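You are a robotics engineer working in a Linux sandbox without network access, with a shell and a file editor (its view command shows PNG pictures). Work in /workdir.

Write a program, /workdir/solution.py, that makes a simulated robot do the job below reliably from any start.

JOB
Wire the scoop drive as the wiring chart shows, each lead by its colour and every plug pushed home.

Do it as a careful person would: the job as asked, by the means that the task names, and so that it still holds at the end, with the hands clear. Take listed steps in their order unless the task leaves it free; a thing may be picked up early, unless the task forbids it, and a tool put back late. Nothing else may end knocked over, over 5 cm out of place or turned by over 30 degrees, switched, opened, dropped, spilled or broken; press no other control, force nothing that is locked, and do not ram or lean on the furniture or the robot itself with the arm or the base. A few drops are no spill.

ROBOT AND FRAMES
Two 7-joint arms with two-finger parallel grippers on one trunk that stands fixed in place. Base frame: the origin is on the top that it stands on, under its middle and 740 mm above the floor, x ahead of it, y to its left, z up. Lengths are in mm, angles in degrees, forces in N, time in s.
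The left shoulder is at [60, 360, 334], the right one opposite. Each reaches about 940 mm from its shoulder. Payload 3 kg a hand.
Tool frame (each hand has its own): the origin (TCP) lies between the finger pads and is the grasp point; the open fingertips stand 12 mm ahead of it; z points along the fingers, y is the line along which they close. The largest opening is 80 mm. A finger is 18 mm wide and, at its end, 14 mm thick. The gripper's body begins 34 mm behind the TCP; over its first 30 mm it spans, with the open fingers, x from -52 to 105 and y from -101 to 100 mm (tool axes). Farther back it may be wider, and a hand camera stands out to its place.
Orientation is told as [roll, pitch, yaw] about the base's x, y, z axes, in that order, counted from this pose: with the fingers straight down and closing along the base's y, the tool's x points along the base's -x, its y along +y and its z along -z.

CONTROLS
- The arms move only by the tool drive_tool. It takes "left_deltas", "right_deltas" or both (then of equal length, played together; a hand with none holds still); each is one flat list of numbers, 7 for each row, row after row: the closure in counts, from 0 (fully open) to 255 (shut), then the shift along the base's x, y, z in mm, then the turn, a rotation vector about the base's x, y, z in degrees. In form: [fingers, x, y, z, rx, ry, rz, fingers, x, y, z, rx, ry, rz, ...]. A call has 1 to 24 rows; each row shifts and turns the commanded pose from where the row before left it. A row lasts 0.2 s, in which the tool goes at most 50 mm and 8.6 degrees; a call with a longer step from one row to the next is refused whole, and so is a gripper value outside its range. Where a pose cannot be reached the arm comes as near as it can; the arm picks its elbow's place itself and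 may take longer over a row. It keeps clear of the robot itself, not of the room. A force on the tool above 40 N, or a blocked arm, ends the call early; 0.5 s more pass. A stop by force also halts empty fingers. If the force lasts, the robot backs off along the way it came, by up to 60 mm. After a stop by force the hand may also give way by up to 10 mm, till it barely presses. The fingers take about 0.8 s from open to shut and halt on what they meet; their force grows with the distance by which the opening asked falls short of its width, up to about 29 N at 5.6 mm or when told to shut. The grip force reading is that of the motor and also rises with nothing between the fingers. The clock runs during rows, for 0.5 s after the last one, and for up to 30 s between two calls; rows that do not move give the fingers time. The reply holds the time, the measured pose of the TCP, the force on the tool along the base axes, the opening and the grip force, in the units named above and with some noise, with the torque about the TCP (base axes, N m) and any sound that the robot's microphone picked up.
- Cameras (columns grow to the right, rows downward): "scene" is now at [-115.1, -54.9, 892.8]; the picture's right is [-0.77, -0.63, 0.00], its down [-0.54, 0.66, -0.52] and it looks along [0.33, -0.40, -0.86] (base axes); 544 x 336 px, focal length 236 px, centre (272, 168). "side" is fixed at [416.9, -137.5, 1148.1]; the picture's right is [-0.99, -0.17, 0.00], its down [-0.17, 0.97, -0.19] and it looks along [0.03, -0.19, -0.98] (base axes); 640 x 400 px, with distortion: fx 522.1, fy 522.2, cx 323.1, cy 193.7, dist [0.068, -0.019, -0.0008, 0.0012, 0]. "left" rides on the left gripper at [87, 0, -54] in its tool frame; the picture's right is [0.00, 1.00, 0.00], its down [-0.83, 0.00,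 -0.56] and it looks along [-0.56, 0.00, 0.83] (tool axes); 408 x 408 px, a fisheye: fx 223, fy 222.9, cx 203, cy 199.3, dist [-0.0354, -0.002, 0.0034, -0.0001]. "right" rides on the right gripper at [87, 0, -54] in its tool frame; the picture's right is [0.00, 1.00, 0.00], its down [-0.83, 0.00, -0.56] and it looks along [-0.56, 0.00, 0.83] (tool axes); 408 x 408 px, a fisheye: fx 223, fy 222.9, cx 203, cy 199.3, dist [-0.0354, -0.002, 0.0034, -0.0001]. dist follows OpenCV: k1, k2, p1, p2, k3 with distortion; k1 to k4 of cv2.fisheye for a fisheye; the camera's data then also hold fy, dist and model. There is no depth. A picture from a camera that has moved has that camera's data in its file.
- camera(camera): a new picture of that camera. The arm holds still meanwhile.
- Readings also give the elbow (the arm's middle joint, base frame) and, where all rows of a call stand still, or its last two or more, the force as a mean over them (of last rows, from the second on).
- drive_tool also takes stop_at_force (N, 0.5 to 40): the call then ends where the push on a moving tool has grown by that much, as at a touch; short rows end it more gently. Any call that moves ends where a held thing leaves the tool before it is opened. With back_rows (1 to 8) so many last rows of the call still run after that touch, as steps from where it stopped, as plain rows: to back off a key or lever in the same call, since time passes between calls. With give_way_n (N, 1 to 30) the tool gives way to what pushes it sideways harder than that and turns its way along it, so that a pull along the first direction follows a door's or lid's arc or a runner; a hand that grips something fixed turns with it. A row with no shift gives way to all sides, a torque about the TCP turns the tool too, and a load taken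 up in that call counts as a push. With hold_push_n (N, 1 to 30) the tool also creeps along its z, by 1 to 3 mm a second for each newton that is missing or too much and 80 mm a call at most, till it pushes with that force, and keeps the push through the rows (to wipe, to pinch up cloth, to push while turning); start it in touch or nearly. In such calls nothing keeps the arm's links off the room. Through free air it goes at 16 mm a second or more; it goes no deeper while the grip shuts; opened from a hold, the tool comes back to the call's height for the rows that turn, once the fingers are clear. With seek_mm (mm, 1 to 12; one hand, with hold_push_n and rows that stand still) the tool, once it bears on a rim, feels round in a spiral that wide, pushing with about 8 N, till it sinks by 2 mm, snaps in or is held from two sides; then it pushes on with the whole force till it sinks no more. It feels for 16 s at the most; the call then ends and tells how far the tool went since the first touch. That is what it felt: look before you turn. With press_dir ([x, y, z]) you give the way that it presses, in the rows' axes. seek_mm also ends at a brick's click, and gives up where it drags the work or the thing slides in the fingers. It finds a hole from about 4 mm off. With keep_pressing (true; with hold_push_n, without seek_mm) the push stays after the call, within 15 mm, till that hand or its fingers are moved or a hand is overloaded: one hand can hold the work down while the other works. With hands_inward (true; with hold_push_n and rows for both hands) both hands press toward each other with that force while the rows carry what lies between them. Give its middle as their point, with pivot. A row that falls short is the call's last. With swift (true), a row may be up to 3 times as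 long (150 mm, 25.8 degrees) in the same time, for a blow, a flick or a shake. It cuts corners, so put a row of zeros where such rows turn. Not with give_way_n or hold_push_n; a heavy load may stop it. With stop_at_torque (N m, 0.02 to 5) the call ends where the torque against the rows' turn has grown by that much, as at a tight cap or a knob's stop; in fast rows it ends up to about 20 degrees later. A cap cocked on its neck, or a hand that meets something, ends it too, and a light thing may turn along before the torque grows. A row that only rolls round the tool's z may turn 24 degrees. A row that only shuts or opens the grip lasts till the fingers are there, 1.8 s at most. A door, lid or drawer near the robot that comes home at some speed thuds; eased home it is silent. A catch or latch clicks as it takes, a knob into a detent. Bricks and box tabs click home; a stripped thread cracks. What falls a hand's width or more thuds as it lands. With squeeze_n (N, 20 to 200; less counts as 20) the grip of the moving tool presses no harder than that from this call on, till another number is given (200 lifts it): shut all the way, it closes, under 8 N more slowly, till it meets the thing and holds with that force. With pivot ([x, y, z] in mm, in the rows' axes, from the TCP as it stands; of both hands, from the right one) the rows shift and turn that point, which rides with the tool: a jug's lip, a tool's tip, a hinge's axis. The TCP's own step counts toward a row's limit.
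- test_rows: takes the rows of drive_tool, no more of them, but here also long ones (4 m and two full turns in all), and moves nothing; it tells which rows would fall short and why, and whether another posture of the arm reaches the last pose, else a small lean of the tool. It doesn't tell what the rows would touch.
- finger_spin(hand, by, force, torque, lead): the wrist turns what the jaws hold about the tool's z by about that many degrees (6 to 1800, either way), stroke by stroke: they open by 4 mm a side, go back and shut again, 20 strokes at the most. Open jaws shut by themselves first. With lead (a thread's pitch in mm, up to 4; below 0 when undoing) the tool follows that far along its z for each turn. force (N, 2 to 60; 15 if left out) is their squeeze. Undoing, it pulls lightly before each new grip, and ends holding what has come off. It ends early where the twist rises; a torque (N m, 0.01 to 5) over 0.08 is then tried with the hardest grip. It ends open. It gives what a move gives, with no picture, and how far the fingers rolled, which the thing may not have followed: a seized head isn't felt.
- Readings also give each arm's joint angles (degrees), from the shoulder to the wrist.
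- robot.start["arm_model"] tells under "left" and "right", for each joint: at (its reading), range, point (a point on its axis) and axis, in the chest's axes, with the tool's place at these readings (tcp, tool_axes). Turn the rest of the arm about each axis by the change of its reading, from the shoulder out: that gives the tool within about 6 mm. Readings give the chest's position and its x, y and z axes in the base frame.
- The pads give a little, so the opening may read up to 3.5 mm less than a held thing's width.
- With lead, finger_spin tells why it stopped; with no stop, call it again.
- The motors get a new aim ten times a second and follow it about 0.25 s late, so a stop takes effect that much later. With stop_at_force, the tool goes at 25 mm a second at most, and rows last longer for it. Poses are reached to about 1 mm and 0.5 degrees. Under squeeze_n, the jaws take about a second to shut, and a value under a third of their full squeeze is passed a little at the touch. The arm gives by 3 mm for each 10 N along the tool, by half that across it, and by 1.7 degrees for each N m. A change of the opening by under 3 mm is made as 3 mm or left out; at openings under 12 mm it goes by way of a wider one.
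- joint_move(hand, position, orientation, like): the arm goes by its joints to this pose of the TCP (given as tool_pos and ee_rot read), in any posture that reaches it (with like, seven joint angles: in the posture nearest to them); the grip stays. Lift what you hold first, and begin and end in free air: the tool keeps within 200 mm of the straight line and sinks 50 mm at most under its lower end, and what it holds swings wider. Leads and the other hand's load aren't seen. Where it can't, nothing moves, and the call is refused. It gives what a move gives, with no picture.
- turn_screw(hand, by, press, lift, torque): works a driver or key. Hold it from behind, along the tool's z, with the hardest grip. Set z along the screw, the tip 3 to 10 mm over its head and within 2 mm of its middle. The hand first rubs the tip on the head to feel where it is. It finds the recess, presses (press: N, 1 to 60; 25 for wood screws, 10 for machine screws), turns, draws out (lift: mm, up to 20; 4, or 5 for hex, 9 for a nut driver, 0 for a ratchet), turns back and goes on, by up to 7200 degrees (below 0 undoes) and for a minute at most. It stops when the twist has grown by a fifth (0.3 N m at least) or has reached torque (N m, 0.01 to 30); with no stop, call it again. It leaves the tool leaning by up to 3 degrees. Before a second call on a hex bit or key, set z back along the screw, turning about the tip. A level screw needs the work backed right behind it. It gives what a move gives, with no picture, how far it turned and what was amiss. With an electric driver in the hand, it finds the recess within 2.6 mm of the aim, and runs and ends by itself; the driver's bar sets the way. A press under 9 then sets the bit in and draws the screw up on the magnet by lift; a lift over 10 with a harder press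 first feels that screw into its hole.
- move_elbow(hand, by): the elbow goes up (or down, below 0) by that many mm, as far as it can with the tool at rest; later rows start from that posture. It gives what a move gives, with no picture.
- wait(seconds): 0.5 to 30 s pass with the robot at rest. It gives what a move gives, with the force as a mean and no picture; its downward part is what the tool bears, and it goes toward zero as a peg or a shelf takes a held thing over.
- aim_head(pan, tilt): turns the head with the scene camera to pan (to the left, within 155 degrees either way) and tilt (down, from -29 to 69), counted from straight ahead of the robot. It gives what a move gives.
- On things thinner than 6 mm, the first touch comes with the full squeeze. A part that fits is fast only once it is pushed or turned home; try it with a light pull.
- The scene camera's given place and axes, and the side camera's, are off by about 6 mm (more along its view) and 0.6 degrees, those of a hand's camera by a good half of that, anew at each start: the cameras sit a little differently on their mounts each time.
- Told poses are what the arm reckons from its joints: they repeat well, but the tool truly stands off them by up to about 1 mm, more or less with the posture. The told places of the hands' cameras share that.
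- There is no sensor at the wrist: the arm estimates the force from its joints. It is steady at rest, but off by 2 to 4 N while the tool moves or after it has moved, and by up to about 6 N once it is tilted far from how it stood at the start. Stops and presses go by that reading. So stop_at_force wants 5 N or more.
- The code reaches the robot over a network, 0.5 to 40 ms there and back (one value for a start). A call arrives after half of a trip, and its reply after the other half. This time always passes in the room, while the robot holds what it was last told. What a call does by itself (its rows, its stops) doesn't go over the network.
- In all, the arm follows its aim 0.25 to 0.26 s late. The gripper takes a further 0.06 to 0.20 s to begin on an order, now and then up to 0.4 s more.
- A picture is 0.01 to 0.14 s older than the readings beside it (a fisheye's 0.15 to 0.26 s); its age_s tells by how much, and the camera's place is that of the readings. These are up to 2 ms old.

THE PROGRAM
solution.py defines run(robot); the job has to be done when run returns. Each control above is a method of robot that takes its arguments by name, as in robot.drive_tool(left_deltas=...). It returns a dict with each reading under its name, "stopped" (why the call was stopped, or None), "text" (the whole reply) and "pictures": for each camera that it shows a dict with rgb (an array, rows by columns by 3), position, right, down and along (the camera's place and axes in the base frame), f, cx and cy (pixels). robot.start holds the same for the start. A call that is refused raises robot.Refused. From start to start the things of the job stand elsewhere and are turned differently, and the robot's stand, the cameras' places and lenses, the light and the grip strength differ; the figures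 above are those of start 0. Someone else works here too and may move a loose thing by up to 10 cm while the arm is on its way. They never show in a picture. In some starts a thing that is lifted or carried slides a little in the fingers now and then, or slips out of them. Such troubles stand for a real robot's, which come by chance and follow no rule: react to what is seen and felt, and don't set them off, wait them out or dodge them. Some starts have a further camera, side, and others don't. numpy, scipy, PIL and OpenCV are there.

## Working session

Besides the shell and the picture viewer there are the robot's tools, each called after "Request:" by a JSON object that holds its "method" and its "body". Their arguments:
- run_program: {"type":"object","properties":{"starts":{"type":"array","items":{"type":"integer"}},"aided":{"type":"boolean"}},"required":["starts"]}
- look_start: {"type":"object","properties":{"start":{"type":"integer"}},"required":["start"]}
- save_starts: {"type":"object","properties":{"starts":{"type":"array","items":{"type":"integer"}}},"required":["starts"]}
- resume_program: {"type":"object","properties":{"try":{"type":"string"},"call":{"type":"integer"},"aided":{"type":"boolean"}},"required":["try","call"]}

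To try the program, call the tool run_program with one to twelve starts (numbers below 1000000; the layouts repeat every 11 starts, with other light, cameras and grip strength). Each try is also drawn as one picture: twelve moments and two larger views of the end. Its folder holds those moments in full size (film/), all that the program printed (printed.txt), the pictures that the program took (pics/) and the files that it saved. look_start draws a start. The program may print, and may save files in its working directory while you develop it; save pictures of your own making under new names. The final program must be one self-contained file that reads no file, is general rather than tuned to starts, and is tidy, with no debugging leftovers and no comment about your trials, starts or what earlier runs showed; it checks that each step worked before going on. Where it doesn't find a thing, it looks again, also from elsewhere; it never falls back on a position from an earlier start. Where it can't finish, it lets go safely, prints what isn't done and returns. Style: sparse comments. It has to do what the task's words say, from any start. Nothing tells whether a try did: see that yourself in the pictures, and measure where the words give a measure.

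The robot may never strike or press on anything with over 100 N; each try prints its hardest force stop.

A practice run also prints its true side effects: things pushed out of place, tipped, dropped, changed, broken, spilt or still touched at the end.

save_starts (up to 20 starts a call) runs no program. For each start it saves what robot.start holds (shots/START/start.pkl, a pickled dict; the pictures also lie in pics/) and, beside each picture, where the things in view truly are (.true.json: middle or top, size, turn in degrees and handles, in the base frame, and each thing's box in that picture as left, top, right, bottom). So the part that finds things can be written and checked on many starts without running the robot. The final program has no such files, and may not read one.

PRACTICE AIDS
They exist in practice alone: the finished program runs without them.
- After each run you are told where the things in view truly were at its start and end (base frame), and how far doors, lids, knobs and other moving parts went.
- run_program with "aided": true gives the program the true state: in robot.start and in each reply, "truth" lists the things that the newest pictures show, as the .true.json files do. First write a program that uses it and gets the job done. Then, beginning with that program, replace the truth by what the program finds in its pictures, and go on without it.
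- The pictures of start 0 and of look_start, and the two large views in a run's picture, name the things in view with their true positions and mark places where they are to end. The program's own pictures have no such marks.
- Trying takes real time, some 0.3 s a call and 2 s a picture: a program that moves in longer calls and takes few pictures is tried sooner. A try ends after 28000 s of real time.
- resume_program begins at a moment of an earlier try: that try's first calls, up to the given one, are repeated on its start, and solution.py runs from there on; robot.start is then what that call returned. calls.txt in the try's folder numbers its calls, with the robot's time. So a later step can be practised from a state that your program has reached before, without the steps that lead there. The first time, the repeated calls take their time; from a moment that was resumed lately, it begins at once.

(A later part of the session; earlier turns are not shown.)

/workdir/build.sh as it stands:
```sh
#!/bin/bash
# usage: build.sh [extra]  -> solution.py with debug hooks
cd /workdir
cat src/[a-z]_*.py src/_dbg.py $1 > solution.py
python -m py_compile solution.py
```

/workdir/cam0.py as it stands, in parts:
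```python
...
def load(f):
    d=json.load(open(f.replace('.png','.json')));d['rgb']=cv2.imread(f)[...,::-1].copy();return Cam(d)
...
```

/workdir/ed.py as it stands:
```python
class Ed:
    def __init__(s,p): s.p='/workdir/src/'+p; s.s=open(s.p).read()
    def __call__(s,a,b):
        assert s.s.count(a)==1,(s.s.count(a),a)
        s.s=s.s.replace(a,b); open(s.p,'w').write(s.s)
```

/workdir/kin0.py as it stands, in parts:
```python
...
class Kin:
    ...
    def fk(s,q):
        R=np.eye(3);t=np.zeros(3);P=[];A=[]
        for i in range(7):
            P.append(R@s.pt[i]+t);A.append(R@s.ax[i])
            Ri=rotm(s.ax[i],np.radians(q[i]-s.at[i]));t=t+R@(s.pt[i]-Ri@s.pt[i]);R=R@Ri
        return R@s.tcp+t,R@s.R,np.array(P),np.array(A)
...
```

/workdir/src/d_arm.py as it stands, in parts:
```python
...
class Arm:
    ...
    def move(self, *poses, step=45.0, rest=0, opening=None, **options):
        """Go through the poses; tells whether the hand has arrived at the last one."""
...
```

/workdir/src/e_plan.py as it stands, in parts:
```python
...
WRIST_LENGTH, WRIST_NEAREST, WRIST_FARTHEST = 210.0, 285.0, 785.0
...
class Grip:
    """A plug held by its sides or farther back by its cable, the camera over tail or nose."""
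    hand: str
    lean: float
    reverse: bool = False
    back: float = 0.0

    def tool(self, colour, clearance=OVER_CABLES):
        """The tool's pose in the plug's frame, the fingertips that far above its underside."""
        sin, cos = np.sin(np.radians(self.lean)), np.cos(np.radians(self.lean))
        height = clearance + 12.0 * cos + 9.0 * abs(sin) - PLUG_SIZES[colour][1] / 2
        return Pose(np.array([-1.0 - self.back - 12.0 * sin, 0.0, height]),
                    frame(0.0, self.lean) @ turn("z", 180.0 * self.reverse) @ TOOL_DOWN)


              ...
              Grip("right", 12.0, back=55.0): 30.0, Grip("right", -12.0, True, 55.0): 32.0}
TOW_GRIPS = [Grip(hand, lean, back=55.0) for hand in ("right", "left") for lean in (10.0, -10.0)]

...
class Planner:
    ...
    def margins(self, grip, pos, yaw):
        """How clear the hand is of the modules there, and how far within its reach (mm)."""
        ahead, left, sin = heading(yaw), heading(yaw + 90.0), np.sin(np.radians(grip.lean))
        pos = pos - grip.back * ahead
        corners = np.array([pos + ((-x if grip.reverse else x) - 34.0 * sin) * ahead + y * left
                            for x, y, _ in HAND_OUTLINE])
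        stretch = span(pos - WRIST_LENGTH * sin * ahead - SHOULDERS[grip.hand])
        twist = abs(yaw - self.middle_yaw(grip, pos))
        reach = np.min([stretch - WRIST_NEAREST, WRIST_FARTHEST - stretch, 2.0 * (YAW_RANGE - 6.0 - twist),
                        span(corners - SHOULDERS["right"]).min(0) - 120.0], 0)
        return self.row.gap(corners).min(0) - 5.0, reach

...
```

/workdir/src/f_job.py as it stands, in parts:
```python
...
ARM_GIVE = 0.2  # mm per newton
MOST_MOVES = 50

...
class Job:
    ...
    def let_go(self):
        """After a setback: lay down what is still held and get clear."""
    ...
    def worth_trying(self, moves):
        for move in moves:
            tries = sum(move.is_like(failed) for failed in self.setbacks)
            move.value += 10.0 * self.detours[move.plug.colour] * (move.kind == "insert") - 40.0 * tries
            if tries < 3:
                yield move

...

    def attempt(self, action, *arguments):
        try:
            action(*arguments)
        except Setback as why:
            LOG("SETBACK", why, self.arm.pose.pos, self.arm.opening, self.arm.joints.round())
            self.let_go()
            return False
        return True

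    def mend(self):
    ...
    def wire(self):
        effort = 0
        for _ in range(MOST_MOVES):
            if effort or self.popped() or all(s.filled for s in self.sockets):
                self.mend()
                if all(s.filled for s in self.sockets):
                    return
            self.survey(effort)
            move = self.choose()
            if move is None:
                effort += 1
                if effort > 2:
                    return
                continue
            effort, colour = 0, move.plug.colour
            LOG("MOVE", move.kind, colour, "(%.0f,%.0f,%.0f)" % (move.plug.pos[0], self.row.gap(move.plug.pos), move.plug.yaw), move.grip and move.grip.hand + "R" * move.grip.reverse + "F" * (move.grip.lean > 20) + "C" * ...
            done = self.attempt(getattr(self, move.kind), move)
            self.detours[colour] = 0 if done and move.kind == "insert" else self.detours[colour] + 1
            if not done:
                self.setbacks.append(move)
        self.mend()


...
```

View /workdir/start0/pics/000_side.png

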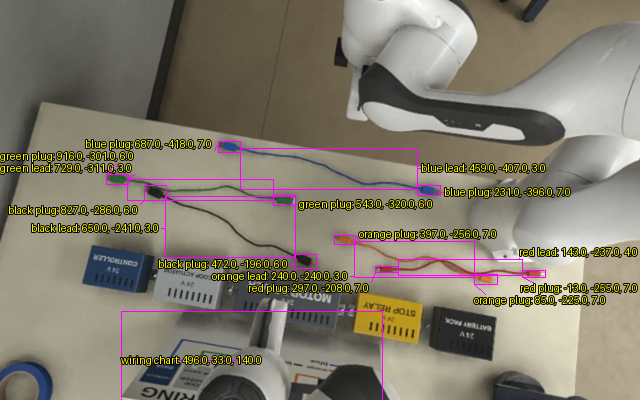

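```bash
cd /workdir && cat > el3.py <<'E'
import glob,re,sys,pickle,json,numpy as np
from kin0 import Kin
np.set_printoptions(precision=0,suppress=True,linewidth=200)
st=pickle.load(open('shots/0/start.pkl','rb'));K=Kin(st,'left')
for r in sys.argv[1:]:
    o=[];lay=int(r.split('start')[1])%11
    for l in open(r+'/log.txt'):
        if not l.startswith('left '): continue
        a=re.findall(r'\[([-\d., ]+)\]',l[l.index('}'):]);q=np.array(a[3].split(),float)
        p,R,P,A=K.fk(q);w=P[5]
        z=A[4]*np.sign(A[4]@(w-P[3]));y=A[5];x=np.cross(y,z)
        c={1:(512,37,1),2:(490,-16,0),3:(518,38,0)}.get(lay,(490,34,0))
        if 'blocked' in l and len([1 for t in o if t[-1]]): c=(472,43,9)
        u=np.array([np.cos(np.radians(c[2])),np.sin(np.radians(c[2])),0])
        top=np.array([c[0],c[1]-14,279.])+np.arange(-210,210,5.)[:,None]*u
        L=(top-w)@np.array([x,y,z]).T
        d=np.hypot(L[:,0],L[:,1])+np.abs(L[:,2]-L[:,2].clip(-384,0));k=d.argmin()
        e=top-P[3];de=np.linalg.norm(e-(e@A[3]).clip(-60,60)[:,None]*A[3],axis=1)
        wr=p-210*R[:,2]
        o.append((min(d[k],de.min()),'fore %.0f'%d[k],'elbow %.0f'%de.min(),'stretch %.0f'%np.hypot(wr[0]-60,wr[1]-360),'wrist',wr,'tcp',p,q,'blocked' in l))
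    b=[x for x in o if x[-1]];o.sort(key=lambda x:x[0])
    for x in o[:1]+b: print(r[5:],*x[1:])
E
python el3.py runs/029_start1?? runs/028_start* runs/027_start* runs/033_* runs/032_* 2>&1 | cut -c1-200
```

```text
029_start100 fore 145 elbow 185 stretch 732 wrist [ 369. -303.  229.] tcp [ 341. -305.   21.] [62. 57.  5. 77.  4. 49. 65.] False
029_start101 fore 60 elbow 270 stretch 610 wrist [ 217. -229.  238.] tcp [ 143. -215.   42.] [ 29.  54.  50. 111. -30.  45.   2.] False
029_start102 fore 111 elbow 206 stretch 683 wrist [ 336. -264.  218.] tcp [ 364. -256.   10.] [ 46.  54.  22.  90. -39.  43. -80.] False
029_start103 fore 98 elbow 316 stretch 576 wrist [ 257. -182.  262.] tcp [ 255. -171.   52.] [ 50.  33.  19. 120. -20.  33.  -9.] False
029_start104 fore 107 elbow 309 stretch 584 wrist [ 249. -193.  256.] tcp [ 252. -167.   48.] [ 51.  34.  19. 118. -23.  38.  -4.] False
029_start105 fore 108 elbow 313 stretch 581 wrist [ 248. -189.  256.] tcp [ 250. -164.   48.] [ 54.  33.  16. 119. -20.  37.  -5.] False
029_start106 fore 95 elbow 294 stretch 588 wrist [ 253. -195.  251.] tcp [ 256. -169.   43.] [ 38.  39.  32. 116. -36.  42.   5.] False
029_start107 fore 94 elbow 109 stretch 786 wrist [ 503. -289.  220.] tcp [ 474. -279.   13.] [53. 72.  6. 49. -1. 66. 41.] False
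029_start108 fore 108 elbow 308 stretch 585 wrist [ 251. -193.  254.] tcp [ 251. -169.   45.] [ 53.  34.  17. 118. -20.  37.  -5.] False
029_start109 fore 110 elbow 307 stretch 579 wrist [ 235. -192.  248.] tcp [ 240. -167.   39.] [ 55.  34.  16. 119. -22.  36.  -3.] False
029_start110 fore 107 elbow 308 stretch 584 wrist [ 250. -193.  254.] tcp [ 252. -166.   46.] [ 52.  34.  18. 118. -22.  38.  -4.] False
028_start18 fore 107 elbow 308 stretch 584 wrist [ 248. -193.  254.] tcp [ 253. -166.   46.] [ 52.  34.  18. 118. -23.  38.  -4.] False
028_start4 fore 106 elbow 107 stretch 762 wrist [ 324. -355.  221.] tcp [ 351. -365.   13.] [  52.   71.   29.   60.  -42.   53. -116.] False
027_start12 fore 132 elbow 112 stretch 788 wrist [ 382. -359.  236.] tcp [ 355. -372.   28.] [65. 72.  3. 48.  6. 60. 81.] False
027_start14 fore 120 elbow 179 stretch 709 wrist [ 335. -294.  223.] tcp [ 362. -290.   14.] [ 48.  58.  23.  82. -38.  46. -85.] False
027_start18 fore 102 elbow 124 stretch 780 wrist [ 495. -287.  226.] tcp [ 469. -275.   18.] [52. 69.  8. 54. -4. 64. 31.] False
027_start4 fore 110 elbow 102 stretch 764 wrist [ 310. -362.  224.] tcp [ 338. -374.   17.] [  54.   71.   28.   59.  -41.   53. -115.] False
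033_start107 fore 79 elbow 170 stretch 738 wrist [ 459. -260.  221.] tcp [ 430. -283.   14.] [ 37.  65.  30.  73. -23.  48. -74.] False
033_start107 fore 128 elbow 98 stretch 782 wrist [ 300. -384.  291.] tcp [ 301. -419.   84.] [ 54.  71.  36.  53. -37.  56.  -8.] True
033_start107 fore 115 elbow 121 stretch 769 wrist [ 300. -370.  337.] tcp [ 298. -328.  132.] [ 38.  77.  72.  60. -68.  93.   4.] True
033_start107 fore 123 elbow 116 stretch 779 wrist [ 293. -384.  325.] tcp [ 292. -421.  119.] [  48.   72.   50.   55.  -50.   61. -182.] True
033_start107 fore 114 elbow 115 stretch 780 wrist [ 308. -379.  280.] tcp [ 305. -415.   73.] [ 54.  71.  34.  54. -34.  54. -10.] True
033_start107 fore 124 elbow 116 stretch 781 wrist [ 299. -384.  329.] tcp [ 300. -419.  122.] [  48.   72.   50.   54.  -50.   62. -182.] True
033_start107 fore 126 elbow 122 stretch 774 wrist [ 299. -376.  336.] tcp [ 298. -338.  129.] [ 41.  74.  65.  58. -62.  89.   3.] True
033_start107 fore 111 elbow 121 stretch 767 wrist [ 300. -369.  343.] tcp [ 293. -340.  135.] [  37.   78.   74.   61.  -69.   90. -160.] True
033_start107 fore 112 elbow 115 stretch 777 wrist [ 302. -379.  275.] tcp [ 301. -415.   68.] [ 54.  71.  34.  55. -35.  53. -10.] True
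033_start107 fore 118 elbow 123 stretch 766 wrist [ 299. -368.  349.] tcp [ 296. -330.  142.] [ 37.  77.  74.  61. -69.  93.   5.] True
033_start107 fore 120 elbow 119 stretch 777 wrist [ 299. -380.  321.] tcp [ 301. -418.  115.] [  47.   72.   50.   56.  -51.   60. -182.] True
033_start107 fore 104 elbow 112 stretch 777 wrist [ 306. -377.  331.] tcp [ 301. -347.  123.] [  40.   79.   72.   56.  -69.   90. -164.] True
033_start107 fore 119 elbow 118 stretch 774 wrist [ 299. -376.  340.] tcp [ 294. -344.  132.] [  40.   76.   69.   58.  -65.   89. -168.] True
032_start107 fore 66 elbow 154 stretch 753 wrist [ 476. -268.  221.] tcp [ 450. -291.   14.] [ 35.  70.  35.  66. -30.  52. -72.] False
```

```bash
cd /workdir && cat > el4.py <<'E'
import glob,re,sys,pickle,json,numpy as np
from kin0 import Kin
np.set_printoptions(precision=0,suppress=True,linewidth=200)
st=pickle.load(open('shots/0/start.pkl','rb'));K=Kin(st,'left')
O=[]
for r in sys.argv[1:]:
    lay=int(r.split('start')[1])%11
    try: L_=open(r+'/log.txt')
    except: continue
    for l in L_:
        if not l.startswith('left ') or "'stop_at_force': 12" not in l: continue
        a=re.findall(r'\[([-\d., ]+)\]',l[l.index('}'):]);q=np.array(a[3].split(),float)
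        p,R,P,A=K.fk(q);w=P[5]
        z=A[4]*np.sign(A[4]@(w-P[3]));y=A[5];x=np.cross(y,z)
        c={1:(512,37,1),2:(490,-16,0),3:(518,38,0)}.get(lay,(490,34,0))
        u=np.array([np.cos(np.radians(c[2])),np.sin(np.radians(c[2])),0])
        top=np.array([c[0],c[1]-14,279.])+np.arange(-210,210,5.)[:,None]*u
        L=(top-w)@np.array([x,y,z]).T
        d=np.hypot(L[:,0],L[:,1])+np.abs(L[:,2]-L[:,2].clip(-384,0));k=d.argmin()
        e=top-P[3];de=np.linalg.norm(e-(e@A[3]).clip(-60,60)[:,None]*A[3],axis=1)
        wr=p-210*R[:,2]
        O.append((np.hypot(wr[0]-60,wr[1]-360),r[5:],'L%d'%lay,'fore %.0f'%d[k],'elbow %.0f'%de.min(),'wrist',wr,'tcp',p,q[:3]))
O.sort(key=lambda x:-x[0])
for x in O[:34]: print('%.0f'%x[0],*x[1:])
E
python el4.py runs/02[5-9]_start* 2>&1 | cut -c1-200
```

```text
788 027_start12 L1 fore 132 elbow 112 wrist [ 382. -359.  236.] tcp [ 355. -372.   28.] [65. 72.  3.]
786 029_start107 L8 fore 94 elbow 109 wrist [ 503. -289.  220.] tcp [ 474. -279.   13.] [53. 72.  6.]
780 027_start18 L7 fore 102 elbow 124 wrist [ 495. -287.  226.] tcp [ 469. -275.   18.] [52. 69.  8.]
777 025_start7 L7 fore 137 elbow 119 wrist [ 361. -356.  231.] tcp [ 331. -361.   23.] [65. 68.  5.]
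773 025_start6 L6 fore 144 elbow 124 wrist [ 346. -358.  233.] tcp [ 320. -369.   25.] [66. 67.  5.]
772 025_start6 L6 fore 153 elbow 131 wrist [ 336. -361.  238.] tcp [ 307. -373.   30.] [68. 66.  3.]
770 025_start2 L2 fore 67 elbow 144 wrist [ 339. -358.  226.] tcp [ 368. -349.   19.] [47. 75. 40.]
769 025_start6 L6 fore 147 elbow 130 wrist [ 347. -354.  231.] tcp [ 319. -366.   23.] [67. 66.  3.]
767 029_start110 L0 fore 115 elbow 136 wrist [ 453. -299.  219.] tcp [ 424. -295.   11.] [56. 66.  6.]
767 027_start18 L7 fore 142 elbow 130 wrist [ 350. -350.  224.] tcp [ 323. -358.   16.] [66. 66.  4.]
766 029_start101 L2 fore 68 elbow 143 wrist [ 317. -362.  224.] tcp [ 342. -354.   16.] [47. 75. 42.]
766 029_start106 L7 fore 134 elbow 124 wrist [ 337. -354.  234.] tcp [ 309. -364.   26.] [59. 66. 17.]
766 025_start0 L0 fore 123 elbow 140 wrist [ 436. -307.  224.] tcp [ 407. -303.   16.] [58. 65.  5.]
766 026_start4 L4 fore 106 elbow 98 wrist [ 307. -365.  221.] tcp [ 334. -374.   12.] [54. 72. 29.]
764 027_start4 L4 fore 110 elbow 102 wrist [ 310. -362.  224.] tcp [ 338. -374.   17.] [54. 71. 28.]
763 029_start105 L6 fore 148 elbow 135 wrist [ 335. -351.  223.] tcp [ 308. -359.   15.] [67. 65.  4.]
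762 029_start101 L2 fore 88 elbow 159 wrist [ 344. -347.  224.] tcp [ 314. -344.   16.] [52. 68. 27.]
762 028_start4 L4 fore 106 elbow 107 wrist [ 324. -355.  221.] tcp [ 351. -365.   13.] [52. 71. 29.]
762 026_start10 L10 fore 131 elbow 144 wrist [ 406. -319.  223.] tcp [ 375. -314.   15.] [61. 64.  4.]
761 027_start4 L4 fore 130 elbow 149 wrist [ 416. -312.  229.] tcp [ 389. -303.   21.] [58. 63.  7.]
760 029_start101 L2 fore 80 elbow 169 wrist [ 379. -330.  226.] tcp [ 352. -322.   18.] [47. 68. 30.]
760 025_start2 L2 fore 86 elbow 161 wrist [ 346. -344.  222.] tcp [ 315. -343.   15.] [51. 68. 28.]
759 029_start109 L10 fore 126 elbow 144 wrist [ 412. -312.  218.] tcp [ 383. -307.   10.] [59. 64.  6.]
759 028_start18 L7 fore 147 elbow 139 wrist [ 338. -346.  224.] tcp [ 311. -354.   15.] [66. 64.  5.]
758 025_start0 L0 fore 112 elbow 106 wrist [ 298. -360.  218.] tcp [ 323. -369.   10.] [54. 70. 28.]
758 029_start103 L4 fore 127 elbow 150 wrist [ 423. -305.  225.] tcp [ 394. -305.   17.] [58. 63.  6.]
757 029_start110 L0 fore 116 elbow 112 wrist [ 299. -358.  228.] tcp [ 328. -370.   20.] [53. 69. 29.]
757 028_start4 L4 fore 130 elbow 155 wrist [ 417. -307.  230.] tcp [ 389. -298.   22.] [57. 62.  8.]
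756 026_start8 L8 fore 125 elbow 157 wrist [ 443. -292.  230.] tcp [ 418. -287.   21.] [56. 62.  6.]
755 025_start7 L7 fore 115 elbow 120 wrist [ 322. -348.  225.] tcp [ 352. -352.   17.] [52. 68. 27.]
752 029_start108 L9 fore 116 elbow 117 wrist [ 305. -351.  220.] tcp [ 334. -356.   12.] [53. 68. 27.]
752 026_start4 L4 fore 130 elbow 161 wrist [ 421. -300.  228.] tcp [ 394. -291.   20.] [57. 61.  7.]
749 026_start10 L10 fore 123 elbow 127 wrist [ 306. -348.  227.] tcp [ 336. -351.   20.] [53. 66. 26.]
749 026_start3 L3 fore 130 elbow 164 wrist [ 420. -297.  224.] tcp [ 392. -292.   16.] [57. 61.  7.]
```

```bash
cd /workdir && grep -h "SETBACK" runs/033_*/log.txt | head -5; grep -h blocked runs/033_*/log.txt | head -3 | cut -c1-500; grep -h "SETBACK" runs/02[5-9]_*/log.txt | sed 's/\[.*//' | sort | uniq -c
```

```text
SETBACK something is in the fingers' way [ 499.6 -414.6   32. ] 24.1 [ -28.   27.   29.  143.   77.   -6. -102.]
SETBACK stopped in row 2 (left hand): the arm was blocked (forearm on something outside); the commanded pose is now the measured one [ 295.1 -422.3   85.3] 20.0 [ 54.  71.  36.  53. -37.  56.  -8.]
SETBACK stopped in row 5 (left hand): the arm was blocked (forearm on something outside); the commanded pose is now the measured one [ 296.9 -333.1  139.9] 32.2 [ 38.  77.  72.  60. -68.  93.   4.]
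SETBACK stopped in row 2 (left hand): the arm was blocked (forearm on something outside); the commanded pose is now the measured one [ 296.5 -422.3  123.4] 20.0 [  48.   72.   50.   55.  -50.   61. -182.]
SETBACK stopped in row 2 (left hand): the arm was blocked (forearm on something outside); the commanded pose is now the measured one [ 297.5 -419.6   78.6] 20.0 [ 54.  71.  34.  54. -34.  54. -10.]
left 2 {} [ 295.1 -422.3   85.3] [0.1, -10.0, -93.2] 20.0 [2.9, -0.8, -0.6] [ 54.  71.  36.  53. -37.  56.  -8.] stopped in row 2 (left hand): the arm was blocked (forearm on something outside); the commanded pose is now the measured one t=742 the left forearm leant on something, up to 31 N | stops so far: 1 | stopped in row 2 (left hand): the arm was blocked (forearm on something outside); the commanded pose is now the measured one
SETBACK stopped in row 2 (left hand): the arm was blocked (forearm on something outside); the commanded pose is now the measured one [ 295.1 -422.3   85.3] 20.0 [ 54.  71.  36.  53. -37.  56.  -8.]
left 6 {} [ 296.9 -333.1  139.9] [-0.5, 10.6, -89.8] 32.2 [2.2, -0.4, 1.6] [ 38.  77.  72.  60. -68.  93.   4.] stopped in row 5 (left hand): the arm was blocked (forearm on something outside); the commanded pose is now the measured one t=779 the left forearm leant on something, up to 22 N | stops so far: 2 | stopped in row 5 (left hand): the arm was blocked (forearm on something outside); the commanded pose is now the measured one
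      1 SETBACK in let_go the arm fell short
     26 SETBACK something is in the fingers' way 
      1 SETBACK stopped in row 4 (right hand): the force on the tool passed its limit at 40 N (the readings are from after the stop); the commanded pose is now the measured one 
      2 SETBACK the arm fell short 
      4 SETBACK the fingers did not close on the plug 
      6 SETBACK the plug did not click home 
      3 SETBACK the plug slipped out 
```

```bash
cd /workdir && grep -c "leant" runs/02[5-9]_*/log.txt | grep -v ":0"; grep -h "t=[0-9]* [a-z]" runs/029_*/log.txt | sed 's/.*t=[0-9]* //' | sed 's/[-0-9.]\+/N/g' | tr '|' '\n' | sed 's/^ *//;s/ *$//' | sort | uniq -c | sort -rn | cut -c1-260 | head -40
```

```text
    216 heard: snap
    186 stops so far: N, the hardest at N N
    180 the right tool went since the first touch: [N, N, N]
     88 stopped in row N (right hand): it sank and bears again, or is held from two sides; the commanded pose is now the measured one
     50 the left tool went since the first touch: [N, N, N]
     45 stopped in row N (right han
     25 stopped in row N (left hand): it sank and bears again, or is held from two sides; the commanded pose is now the measured one
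     20 stopped in row N (right hand
     14 stopped in row N (right ha
     13 stopped in row N (left hand)
      8 stopped in row N (left hand):
      5 stops so far: N, the hardest
      4 stopped in row N (right hand): the force on the tool changed by as much as was asked; the commanded pose now lies on the row's line, as far along as the tool got
      3 stopped in row N (left hand): it sank and b
      2 stops so far: N, the hardes
      2 left hand out of reach, approached as far as the arm can: row N (row N: the arm would meet the robot's body; short by N mm and N degrees)
      1 stopped in row N (right hand): the held thing left the tool; the commanded pose is now the measured one
      1 stopped in row N (right hand): the force on the tool passed its limit at N N (the readings are from after the stop); the commanded pose is now the measured one
      1 stopped in row N (right hand): it sank an
      1 stopped in row N (left hand): the force on the tool changed by as much as was asked; the commanded pose now lies on the row's line, as far along as the tool got
      1 stopped in row N (left hand): it sank and
      1 sto
      1 right hand out of reach, approached as far as the arm can: row N (row N: the arm would meet the robot's body; short by N mm and N degrees)
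      1 heard: thud
```

```bash
cd /workdir && python - <<'E'
from ed import Ed
rep=Ed('e_plan.py')
rep('''    back: float = 0.0

    def tool''','''    back: float = 0.0
    reach: float = WRIST_FARTHEST

    def tool''')
rep('''TOW_GRIPS = [Grip(hand, lean, back=55.0) for hand in ("right", "left") for lean in (10.0, -10.0)]''',
'''# At full stretch the left forearm sinks to the height of the chart.
TOW_GRIPS = [Grip(hand, lean, back=55.0, reach=reach)
             for hand, reach in (("right", WRIST_FARTHEST), ("left", 745.0)) for lean in (10.0, -10.0)]''')
rep('WRIST_FARTHEST - stretch','grip.reach - stretch')
rep=Ed('f_job.py')
rep('''            self.let_go()
            return False
        return True
''','''            self.let_go()
            return str(why)
        return None
''')
rep('''    def attempt(self, action, *arguments):
''','''    def attempt(self, action, *arguments):
        """Gives what went wrong, or None."""
''')
rep('''            done = self.attempt(getattr(self, move.kind), move)
            self.detours[colour] = 0 if done and move.kind == "insert" else self.detours[colour] + 1
            if not done:
                self.setbacks.append(move)
''','''            trouble = self.attempt(getattr(self, move.kind), move)
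            self.detours[colour] = 0 if not trouble and move.kind == "insert" else self.detours[colour] + 1
            if trouble:
                self.setbacks += [move] * (MOST_TRIES if "blocked" in trouble else 1)
''')
rep('if tries < 3:','if tries < MOST_TRIES:')
rep('MOST_MOVES = 50','MOST_MOVES, MOST_TRIES = 50, 3')
E
./build.sh
```

```text
(no output)
```

Request:
{"method": "run_program", "body": {"starts": [111,112,113,114,115,116,117,118,119,120,121]}}

```text
start 111: the program ran to its end; ended at 820 s after 423 calls; force stops 0; side effects: none; picture: runs/034_start111/film.png
truly, at the start (base frame, mm): red lead middle [356.0, -360.0, 3.0]; red plug middle [207.0, -410.0, 7.0], turned 109.0 degrees; red plug middle [505.0, -310.0, 7.0], turned -71.0 degrees; orange lead middle [451.0, -242.0, 3.0]; orange plug middle [297.0, -274.0, 7.0], turned 102.0 degrees; orange plug middle [604.0, -211.0, 7.0], turned -78.0 degrees; black lead middle [670.0, -196.0, 3.0]; black plug middle [488.0, -211.0, 6.0], turned 95.0 degrees; black plug middle [853.0, -180.0, 6.0], turned -85.0 degrees; green lead middle [726.0, -285.0, 3.0]; green plug middle [541.0, -259.0, 6.0], turned 82.0 degrees; green plug middle [910.0, -310.0, 6.0], turned -98.0 degrees; blue lead middle [603.0, -378.0, 3.0]; blue plug middle [375.0, -398.0, 7.0], turned 95.0 degrees; blue plug middle [830.0, -358.0, 7.0], turned -85.0 degrees; wiring chart middle [512.0, 37.0, 140.0], turned 1.0 degrees
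truly, at the end (base frame, mm): red lead middle [259.0, -245.0, 22.0]; red plug middle [190.0, -164.0, 34.0], turned 0.0 degrees; red plug middle [302.0, -164.0, 33.0], turned 0.0 degrees; orange lead middle [408.0, -248.0, 25.0]; orange plug middle [368.0, -164.0, 34.0], turned 0.0 degrees; orange plug middle [465.0, -164.0, 35.0], turned 0.0 degrees; black lead middle [619.0, -249.0, 17.0]; black plug middle [515.0, -163.0, 34.0], turned 0.0 degrees; black plug middle [712.0, -163.0, 34.0], turned 0.0 degrees; green lead middle [666.0, -249.0, 21.0]; green plug middle [565.0, -164.0, 34.0], turned 0.0 degrees; green plug middle [778.0, -164.0, 34.0], turned 0.0 degrees; blue lead middle [757.0, -263.0, 17.0]; blue plug middle [615.0, -162.0, 34.0], turned 0.0 degrees; blue plug middle [890.0, -162.0, 34.0], turned 0.0 degrees; wiring chart middle [512.0, 37.0, 140.0], turned 1.0 degrees
truly, parts that move: stapler arm turns from 0 (shut) to 9 (open) degrees: -0 at the start, -0 to -0 on the way, -0 at the end

start 112: the program ran to its end; ended at 990 s after 487 calls; force stops 0; side effects: none; picture: runs/034_start112/film.png
truly, at the start (base frame, mm): red lead middle [285.0, -449.0, 4.0]; red plug middle [129.0, -461.0, 7.0], turned 92.0 degrees; red plug middle [443.0, -456.0, 7.0], turned -94.0 degrees; orange lead middle [300.0, -263.0, 3.0]; orange plug middle [144.0, -273.0, 7.0], turned 94.0 degrees; orange plug middle [456.0, -250.0, 7.0], turned -85.0 degrees; black lead middle [672.0, -296.0, 7.0]; black plug middle [493.0, -269.0, 6.0], turned 72.0 degrees; black plug middle [849.0, -274.0, 7.0], turned -76.0 degrees; green lead middle [578.0, -329.0, 5.0]; green plug middle [395.0, -336.0, 6.0], turned 86.0 degrees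; green plug middle [762.0, -310.0, 6.0], turned -87.0 degrees; blue lead middle [532.0, -448.0, 3.0]; blue plug middle [305.0, -464.0, 7.0], turned 93.0 degrees; blue plug middle [760.0, -438.0, 7.0], turned -86.0 degrees; wiring chart middle [490.0, -16.0, 140.0], turned 0.0 degrees
truly, at the end (base frame, mm): red lead middle [204.0, -297.0, 25.0]; red plug middle [140.0, -214.0, 35.0], turned 0.0 degrees; red plug middle [252.0, -214.0, 34.0], turned 0.0 degrees; orange lead middle [361.0, -294.0, 21.0]; orange plug middle [318.0, -214.0, 34.0], turned 0.0 degrees; orange plug middle [415.0, -214.0, 35.0], turned 1.0 degrees; black lead middle [575.0, -291.0, 23.0]; black plug middle [465.0, -213.0, 34.0], turned 0.0 degrees; black plug middle [662.0, -213.0, 34.0], turned 0.0 degrees; green lead middle [629.0, -296.0, 25.0]; green plug middle [515.0, -214.0, 34.0], turned -180.0 degrees; green plug middle [728.0, -214.0, 34.0], turned -180.0 degrees; blue lead middle [705.0, -313.0, 17.0]; blue plug middle [565.0, -212.0, 34.0], turned 0.0 degrees; blue plug middle [840.0, -212.0, 34.0], turned 0.0 degrees; wiring chart middle [490.0, -18.0, 140.0], turned 1.0 degrees
truly, parts that move: stapler arm turns from 0 (shut) to 9 (open) degrees: -0 at the start, -0 to -0 on the way, -0 at the end

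start 113: the program ran to its end; ended at 509 s after 279 calls; force stops 0; side effects: none; picture: runs/034_start113/film.png
truly, at the start (base frame, mm): red lead middle [149.0, -214.0, 5.0]; red plug middle [-9.0, -205.0, 7.0], turned 88.0 degrees; red plug middle [305.0, -214.0, 7.0], turned -92.0 degrees; orange lead middle [276.0, -245.0, 3.0]; orange plug middle [127.0, -197.0, 7.0], turned 72.0 degrees; orange plug middle [425.0, -294.0, 7.0], turned -108.0 degrees; black lead middle [739.0, -240.0, 3.0]; black plug middle [556.0, -257.0, 6.0], turned 92.0 degrees; black plug middle [918.0, -205.0, 6.0], turned -77.0 degrees; green lead middle [601.0, -279.0, 3.0]; green plug middle [420.0, -231.0, 6.0], turned 75.0 degrees; green plug middle [781.0, -328.0, 6.0], turned -105.0 degrees; blue lead middle [429.0, -367.0, 3.0]; blue plug middle [201.0, -371.0, 7.0], turned 91.0 degrees; blue plug middle [658.0, -362.0, 7.0], turned -89.0 degrees; wiring chart middle [518.0, 38.0, 140.0], turned 0.0 degrees
truly, at the end (base frame, mm): red lead middle [205.0, -247.0, 27.0]; red plug middle [140.0, -164.0, 34.0], turned 0.0 degrees; red plug middle [252.0, -164.0, 34.0], turned 0.0 degrees; orange lead middle [357.0, -248.0, 24.0]; orange plug middle [318.0, -164.0, 34.0], turned 0.0 degrees; orange plug middle [415.0, -164.0, 33.0], turned 0.0 degrees; black lead middle [569.0, -249.0, 18.0]; black plug middle [465.0, -163.0, 34.0], turned 0.0 degrees; black plug middle [662.0, -163.0, 34.0], turned 0.0 degrees; green lead middle [616.0, -249.0, 21.0]; green plug middle [515.0, -164.0, 34.0], turned 0.0 degrees; green plug middle [728.0, -164.0, 34.0], turned 0.0 degrees; blue lead middle [707.0, -263.0, 17.0]; blue plug middle [565.0,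 -162.0, 34.0], turned 0.0 degrees; blue plug middle [840.0, -162.0, 34.0], turned 0.0 degrees; wiring chart middle [518.0, 38.0, 140.0], turned 0.0 degrees
truly, parts that move: stapler arm turns from 0 (shut) to 9 (open) degrees: -0 at the start, -0 to -0 on the way, -0 at the end

start 114: the program ran to its end; ended at 724 s after 385 calls; force stops 0; side effects: none; picture: runs/034_start114/film.png
truly, at the start (base frame, mm): red lead middle [155.0, -218.0, 3.0]; red plug middle [-1.0, -204.0, 7.0], turned 85.0 degrees; red plug middle [311.0, -232.0, 7.0], turned -95.0 degrees; orange lead middle [295.0, -206.0, 3.0]; orange plug middle [140.0, -182.0, 7.0], turned 81.0 degrees; orange plug middle [450.0, -229.0, 7.0], turned -99.0 degrees; black lead middle [706.0, -210.0, 3.0]; black plug middle [524.0, -214.0, 6.0], turned 91.0 degrees; black plug middle [889.0, -206.0, 6.0], turned -89.0 degrees; green lead middle [645.0, -357.0, 4.0]; green plug middle [463.0, -321.0, 6.0], turned 80.0 degrees; green plug middle [825.0, -402.0, 6.0], turned -105.0 degrees; blue lead middle [444.0, -360.0, 3.0]; blue plug middle [219.0, -398.0, 7.0], turned 101.0 degrees; blue plug middle [663.0, -304.0, 7.0], turned -74.0 degrees; wiring chart middle [490.0, 34.0, 140.0], turned 0.0 degrees
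truly, at the end (base frame, mm): red lead middle [206.0, -247.0, 22.0]; red plug middle [140.0, -164.0, 34.0], turned 0.0 degrees; red plug middle [252.0, -164.0, 33.0], turned 0.0 degrees; orange lead middle [359.0, -248.0, 23.0]; orange plug middle [318.0, -164.0, 34.0], turned 1.0 degrees; orange plug middle [415.0, -164.0, 34.0], turned 0.0 degrees; black lead middle [569.0, -249.0, 18.0]; black plug middle [465.0, -163.0, 34.0], turned 0.0 degrees; black plug middle [662.0, -163.0, 34.0], turned 0.0 degrees; green lead middle [615.0, -249.0, 20.0]; green plug middle [515.0, -164.0, 33.0], turned 0.0 degrees; green plug middle [728.0, -165.0, 35.0], turned -1.0 degrees; blue lead middle [707.0, -263.0, 17.0]; blue plug middle [565.0, -162.0, 34.0], turned 0.0 degrees; blue plug middle [840.0, -162.0, 34.0], turned 0.0 degrees; wiring chart middle [491.0, 33.0, 140.0], turned 0.0 degrees
truly, parts that move: stapler arm turns from 0 (shut) to 9 (open) degrees: -0 at the start, -0 to -0 on the way, -0 at the end

start 115: the program ran to its end; ended at 654 s after 338 calls; force stops 1, the hardest at 40 N; side effects: none; picture: runs/034_start115/film.png
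truly, at the start (base frame, mm): red lead middle [317.0, -266.0, 3.0]; red plug middle [166.0, -308.0, 7.0], turned 106.0 degrees; red plug middle [468.0, -224.0, 7.0], turned -74.0 degrees; orange lead middle [262.0, -187.0, 3.0]; orange plug middle [106.0, -193.0, 7.0], turned 92.0 degrees; orange plug middle [419.0, -181.0, 7.0], turned -88.0 degrees; black lead middle [627.0, -355.0, 3.0]; black plug middle [444.0, -347.0, 6.0], turned 88.0 degrees; black plug middle [810.0, -363.0, 6.0], turned -93.0 degrees; green lead middle [742.0, -323.0, 4.0]; green plug middle [562.0, -372.0, 6.0], turned 105.0 degrees; green plug middle [922.0, -275.0, 6.0], turned -75.0 degrees; blue lead middle [421.0, -386.0, 3.0]; blue plug middle [193.0, -393.0, 7.0], turned 92.0 degrees; blue plug middle [649.0, -379.0, 7.0], turned -88.0 degrees; wiring chart middle [490.0, 34.0, 140.0], turned 0.0 degrees
truly, at the end (base frame, mm): red lead middle [205.0, -247.0, 26.0]; red plug middle [140.0, -164.0, 34.0], turned 0.0 degrees; red plug middle [252.0, -164.0, 34.0], turned 0.0 degrees; orange lead middle [358.0, -248.0, 23.0]; orange plug middle [318.0, -164.0, 34.0], turned 0.0 degrees; orange plug middle [415.0, -164.0, 34.0], turned 0.0 degrees; black lead middle [568.0, -249.0, 19.0]; black plug middle [465.0, -163.0, 34.0], turned 0.0 degrees; black plug middle [662.0, -163.0, 34.0], turned 0.0 degrees; green lead middle [618.0, -249.0, 17.0]; green plug middle [515.0, -165.0, 34.0], turned 0.0 degrees; green plug middle [728.0, -165.0, 34.0], turned 0.0 degrees; blue lead middle [707.0, -263.0, 17.0]; blue plug middle [565.0, -162.0, 34.0], turned 0.0 degrees; blue plug middle [840.0, -163.0, 34.0], turned 0.0 degrees; wiring chart middle [490.0, 34.0, 140.0], turned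 0.0 degrees
truly, parts that move: stapler arm turns from 0 (shut) to 9 (open) degrees: -0 at the start, -0 to -0 on the way, -0 at the end

start 116: the program ran to its end; ended at 598 s after 317 calls; force stops 0; side effects: none; picture: runs/034_start116/film.png
truly, at the start (base frame, mm): red lead middle [337.0, -374.0, 3.0]; red plug middle [181.0, -389.0, 7.0], turned 96.0 degrees; red plug middle [493.0, -358.0, 7.0], turned -84.0 degrees; orange lead middle [297.0, -218.0, 3.0]; orange plug middle [145.0, -254.0, 7.0], turned 103.0 degrees; orange plug middle [450.0, -182.0, 7.0], turned -77.0 degrees; black lead middle [743.0, -238.0, 3.0]; black plug middle [562.0, -264.0, 6.0], turned 98.0 degrees; black plug middle [924.0, -213.0, 6.0], turned -82.0 degrees; green lead middle [678.0, -307.0, 3.0]; green plug middle [492.0, -307.0, 6.0], turned 90.0 degrees; green plug middle [865.0, -307.0, 6.0], turned -90.0 degrees; blue lead middle [538.0, -409.0, 3.0]; blue plug middle [310.0, -400.0, 7.0], turned 88.0 degrees; blue plug middle [766.0, -418.0, 7.0], turned -92.0 degrees; wiring chart middle [490.0, 34.0, 140.0], turned 0.0 degrees
truly, at the end (base frame, mm): red lead middle [206.0, -247.0, 26.0]; red plug middle [140.0, -164.0, 34.0], turned 0.0 degrees; red plug middle [252.0, -164.0, 34.0], turned 0.0 degrees; orange lead middle [357.0, -248.0, 24.0]; orange plug middle [318.0, -164.0, 34.0], turned 0.0 degrees; orange plug middle [415.0, -164.0, 34.0], turned 0.0 degrees; black lead middle [569.0, -249.0, 18.0]; black plug middle [465.0, -163.0, 34.0], turned 0.0 degrees; black plug middle [662.0, -163.0, 34.0], turned 0.0 degrees; green lead middle [616.0, -249.0, 20.0]; green plug middle [515.0, -164.0, 34.0], turned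 0.0 degrees; green plug middle [728.0, -164.0, 34.0], turned 0.0 degrees; blue lead middle [707.0, -263.0, 17.0]; blue plug middle [565.0, -162.0, 34.0], turned 0.0 degrees; blue plug middle [840.0, -162.0, 34.0], turned 0.0 degrees; wiring chart middle [490.0, 34.0, 140.0], turned 0.0 degrees
truly, parts that move: stapler arm turns from 0 (shut) to 9 (open) degrees: -0 at the start, -0 to -0 on the way, -0 at the end

start 117: the program ran to its end; ended at 760 s after 378 calls; force stops 0; side effects: none; picture: runs/034_start117/film.png
truly, at the start (base frame, mm): red lead middle [355.0, -390.0, 5.0]; red plug middle [199.0, -375.0, 7.0], turned 82.0 degrees; red plug middle [510.0, -418.0, 7.0], turned -98.0 degrees; orange lead middle [341.0, -207.0, 3.0]; orange plug middle [185.0, -192.0, 7.0], turned 85.0 degrees; orange plug middle [497.0, -222.0, 7.0], turned -95.0 degrees; black lead middle [624.0, -271.0, 3.0]; black plug middle [441.0, -259.0, 6.0], turned 86.0 degrees; black plug middle [806.0, -284.0, 6.0], turned -94.0 degrees; green lead middle [657.0, -191.0, 3.0]; green plug middle [471.0, -187.0, 6.0], turned 89.0 degrees; green plug middle [844.0, -195.0, 6.0], turned -91.0 degrees; blue lead middle [494.0, -401.0, 3.0]; blue plug middle [266.0, -386.0, 7.0], turned 86.0 degrees; blue plug middle [722.0, -415.0, 7.0], turned -94.0 degrees; wiring chart middle [490.0, 34.0, 140.0], turned 0.0 degrees
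truly, at the end (base frame, mm): red lead middle [211.0, -247.0, 27.0]; red plug middle [140.0, -164.0, 34.0], turned 0.0 degrees; red plug middle [252.0, -164.0, 35.0], turned 0.0 degrees; orange lead middle [357.0, -248.0, 25.0]; orange plug middle [318.0, -164.0, 34.0], turned 0.0 degrees; orange plug middle [415.0, -164.0, 34.0], turned 0.0 degrees; black lead middle [569.0, -249.0, 18.0]; black plug middle [465.0, -163.0, 34.0], turned 0.0 degrees; black plug middle [662.0, -163.0, 34.0], turned 0.0 degrees; green lead middle [616.0, -249.0, 21.0]; green plug middle [515.0, -164.0, 34.0], turned 0.0 degrees; green plug middle [728.0, -164.0, 34.0], turned 0.0 degrees; blue lead middle [707.0, -263.0, 17.0]; blue plug middle [565.0, -162.0, 34.0], turned 0.0 degrees; blue plug middle [840.0, -162.0, 34.0], turned 0.0 degrees; wiring chart middle [490.0, 34.0, 140.0], turned 0.0 degrees
truly, parts that move: stapler arm turns from 0 (shut) to 9 (open) degrees: -0 at the start, -0 to -0 on the way, -0 at the end

start 118: the program ran to its end; ended at 677 s after 343 calls; force stops 0; side effects: none; picture: runs/034_start118/film.png
truly, at the start (base frame, mm): red lead middle [167.0, -197.0, 3.0]; red plug middle [324.0, -197.0, 7.0], turned -93.0 degrees; orange lead middle [241.0, -249.0, 4.0]; orange plug middle [106.0, -181.0, 11.0], turned 52.0 degrees; orange plug middle [395.0, -260.0, 7.0], turned -81.0 degrees; black lead middle [702.0, -258.0, 3.0]; black plug middle [519.0, -259.0, 6.0], turned 90.0 degrees; black plug middle [885.0, -258.0, 6.0], turned -90.0 degrees; green lead middle [636.0, -361.0, 3.0]; green plug middle [452.0, -332.0, 6.0], turned 81.0 degrees; green plug middle [821.0, -389.0, 6.0], turned -99.0 degrees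; blue lead middle [473.0, -371.0, 3.0]; blue plug middle [245.0, -355.0, 7.0], turned 86.0 degrees; blue plug middle [701.0, -387.0, 7.0], turned -94.0 degrees; wiring chart middle [490.0, 34.0, 140.0], turned 0.0 degrees; mailer leaflet middle [490.0, 236.0, 133.0], turned -180.0 degrees
truly, at the end (base frame, mm): red lead middle [206.0, -247.0, 25.0]; red plug middle [140.0, -164.0, 34.0], turned 0.0 degrees; red plug middle [252.0, -164.0, 34.0], turned 0.0 degrees; orange lead middle [357.0, -248.0, 24.0]; orange plug middle [318.0, -164.0, 34.0], turned 0.0 degrees; orange plug middle [415.0, -164.0, 34.0], turned 0.0 degrees; black lead middle [569.0, -249.0, 18.0]; black plug middle [465.0, -163.0, 34.0], turned 0.0 degrees; black plug middle [662.0, -163.0, 34.0], turned 0.0 degrees; green lead middle [616.0, -249.0, 20.0]; green plug middle [515.0, -164.0, 34.0], turned 0.0 degrees; green plug middle [728.0, -164.0, 34.0], turned 0.0 degrees; blue lead middle [708.0, -263.0, 17.0]; blue plug middle [565.0, -162.0, 34.0], turned 0.0 degrees; blue plug middle [840.0, -162.0, 34.0], turned 0.0 degrees; wiring chart middle [490.0, 34.0, 140.0], turned 0.0 degrees
truly, parts that move: stapler arm turns from 0 (shut) to 9 (open) degrees: -0 at the start, -0 to -0 on the way, -0 at the end

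start 119: the program ran to its end; ended at 511 s after 281 calls; force stops 0; side effects: none; picture: runs/034_start119/film.png
truly, at the start (base frame, mm): red lead middle [184.0, -250.0, 3.0]; red plug middle [32.0, -212.0, 7.0], turned 76.0 degrees; red plug middle [336.0, -289.0, 7.0], turned -104.0 degrees; orange lead middle [277.0, -238.0, 3.0]; orange plug middle [122.0, -215.0, 7.0], turned 82.0 degrees; orange plug middle [432.0, -260.0, 7.0], turned -98.0 degrees; black lead middle [630.0, -272.0, 3.0]; black plug middle [451.0, -312.0, 6.0], turned 103.0 degrees; black plug middle [808.0, -231.0, 6.0], turned -77.0 degrees; green lead middle [743.0, -297.0, 3.0]; green plug middle [557.0, -305.0, 6.0], turned 92.0 degrees; green plug middle [930.0, -290.0, 6.0], turned -88.0 degrees; blue lead middle [564.0, -387.0, 3.0]; blue plug middle [336.0, -406.0, 7.0], turned 95.0 degrees; blue plug middle [792.0, -369.0, 7.0], turned -85.0 degrees; wiring chart middle [490.0, 34.0, 140.0], turned 0.0 degrees
truly, at the end (base frame, mm): red lead middle [206.0, -247.0, 25.0]; red plug middle [140.0, -164.0, 34.0], turned 0.0 degrees; red plug middle [252.0, -164.0, 34.0], turned 0.0 degrees; orange lead middle [357.0, -248.0, 24.0]; orange plug middle [318.0, -164.0, 34.0], turned 0.0 degrees; orange plug middle [415.0, -164.0, 34.0], turned 0.0 degrees; black lead middle [569.0, -249.0, 18.0]; black plug middle [465.0, -163.0, 34.0], turned 0.0 degrees; black plug middle [662.0, -163.0, 34.0], turned 0.0 degrees; green lead middle [616.0, -249.0, 21.0]; green plug middle [515.0, -164.0, 34.0], turned 0.0 degrees; green plug middle [728.0, -164.0, 34.0], turned 0.0 degrees; blue lead middle [707.0, -263.0, 17.0]; blue plug middle [565.0,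 -162.0, 34.0], turned 0.0 degrees; blue plug middle [840.0, -162.0, 34.0], turned 0.0 degrees; wiring chart middle [490.0, 34.0, 140.0], turned 0.0 degrees
truly, parts that move: stapler arm turns from 0 (shut) to 9 (open) degrees: -0 at the start, -0 to -0 on the way, -0 at the end

start 120: the program ran to its end; ended at 737 s after 380 calls; force stops 0; side effects: none; picture: runs/034_start120/film.png
truly, at the start (base frame, mm): red lead middle [146.0, -203.0, 5.0]; red plug middle [-11.0, -181.0, 7.0], turned 85.0 degrees; red plug middle [301.0, -210.0, 7.0], turned -95.0 degrees; orange lead middle [282.0, -247.0, 3.0]; orange plug middle [135.0, -191.0, 7.0], turned 69.0 degrees; orange plug middle [429.0, -302.0, 7.0], turned -111.0 degrees; black lead middle [588.0, -251.0, 3.0]; black plug middle [405.0, -249.0, 6.0], turned 89.0 degrees; black plug middle [771.0, -253.0, 6.0], turned -91.0 degrees; green lead middle [723.0, -314.0, 3.0]; green plug middle [541.0, -354.0, 6.0], turned 103.0 degrees; green plug middle [905.0, -273.0, 6.0], turned -77.0 degrees; blue lead middle [564.0, -390.0, 3.0]; blue plug middle [336.0, -368.0, 7.0], turned 84.0 degrees; blue plug middle [791.0, -413.0, 7.0], turned -96.0 degrees; wiring chart middle [495.0, 35.0, 140.0], turned 1.0 degrees
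truly, at the end (base frame, mm): red lead middle [205.0, -247.0, 27.0]; red plug middle [252.0, -164.0, 34.0], turned 0.0 degrees; orange lead middle [358.0, -249.0, 27.0]; orange plug middle [318.0, -164.0, 34.0], turned 0.0 degrees; orange plug middle [414.0, -165.0, 34.0], turned -2.0 degrees; black lead middle [569.0, -249.0, 19.0]; black plug middle [465.0, -163.0, 34.0], turned 0.0 degrees; black plug middle [662.0, -163.0, 34.0], turned 0.0 degrees; green lead middle [617.0, -250.0, 22.0]; green plug middle [515.0, -164.0, 34.0], turned 0.0 degrees; green plug middle [728.0, -164.0, 34.0], turned 0.0 degrees; blue lead middle [707.0, -263.0, 18.0]; blue plug middle [565.0, -162.0, 34.0], turned 0.0 degrees; blue plug middle [840.0, -162.0, 34.0], turned 0.0 degrees; wiring chart middle [495.0, 35.0, 140.0], turned 1.0 degrees; mailer leaflet middle [490.0, 236.0, 133.0], turned -180.0 degrees
truly, parts that move: stapler arm turns from 0 (shut) to 9 (open) degrees: -0 at the start, -0 to -0 on the way, -0 at the end

start 121: the program ran to its end; ended at 550 s after 294 calls; force stops 0; side effects: none; picture: runs/034_start121/film.png
truly, at the start (base frame, mm): red lead middle [143.0, -237.0, 4.0]; red plug middle [-13.0, -255.0, 7.0], turned 99.0 degrees; red plug middle [297.0, -208.0, 7.0], turned -81.0 degrees; orange lead middle [240.0, -240.0, 3.0]; orange plug middle [85.0, -225.0, 7.0], turned 84.0 degrees; orange plug middle [397.0, -256.0, 7.0], turned -96.0 degrees; black lead middle [650.0, -241.0, 3.0]; black plug middle [472.0, -196.0, 6.0], turned 76.0 degrees; black plug middle [827.0, -286.0, 6.0], turned -104.0 degrees; green lead middle [729.0, -311.0, 3.0]; green plug middle [543.0, -320.0, 6.0], turned 93.0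 degrees; green plug middle [916.0, -301.0, 6.0], turned -87.0 degrees; blue lead middle [459.0, -407.0, 3.0]; blue plug middle [231.0, -396.0, 7.0], turned 87.0 degrees; blue plug middle [687.0, -418.0, 7.0], turned -93.0 degrees; wiring chart middle [496.0, 33.0, 140.0], turned 0.0 degrees
truly, at the end (base frame, mm): red lead middle [205.0, -247.0, 27.0]; red plug middle [252.0, -164.0, 34.0], turned 0.0 degrees; orange lead middle [357.0, -248.0, 24.0]; orange plug middle [318.0, -164.0, 34.0], turned 0.0 degrees; orange plug middle [415.0, -164.0, 34.0], turned 0.0 degrees; black lead middle [569.0, -249.0, 18.0]; black plug middle [465.0, -163.0, 34.0], turned 0.0 degrees; black plug middle [662.0, -163.0, 34.0], turned 0.0 degrees; green lead middle [616.0, -249.0, 20.0]; green plug middle [515.0, -164.0, 34.0], turned 0.0 degrees; green plug middle [728.0, -164.0, 34.0], turned 0.0 degrees; blue lead middle [707.0, -263.0, 17.0]; blue plug middle [565.0, -162.0, 34.0], turned 0.0 degrees; blue plug middle [840.0, -162.0, 34.0], turned 0.0 degrees; wiring chart middle [496.0, 33.0, 140.0], turned 0.0 degrees; mailer leaflet middle [490.0, 236.0, 133.0], turned -180.0 degrees
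truly, parts that move: stapler arm turns from 0 (shut) to 9 (open) degrees: -0 at the start, -0 to -0 on the way, -0 at the end
```

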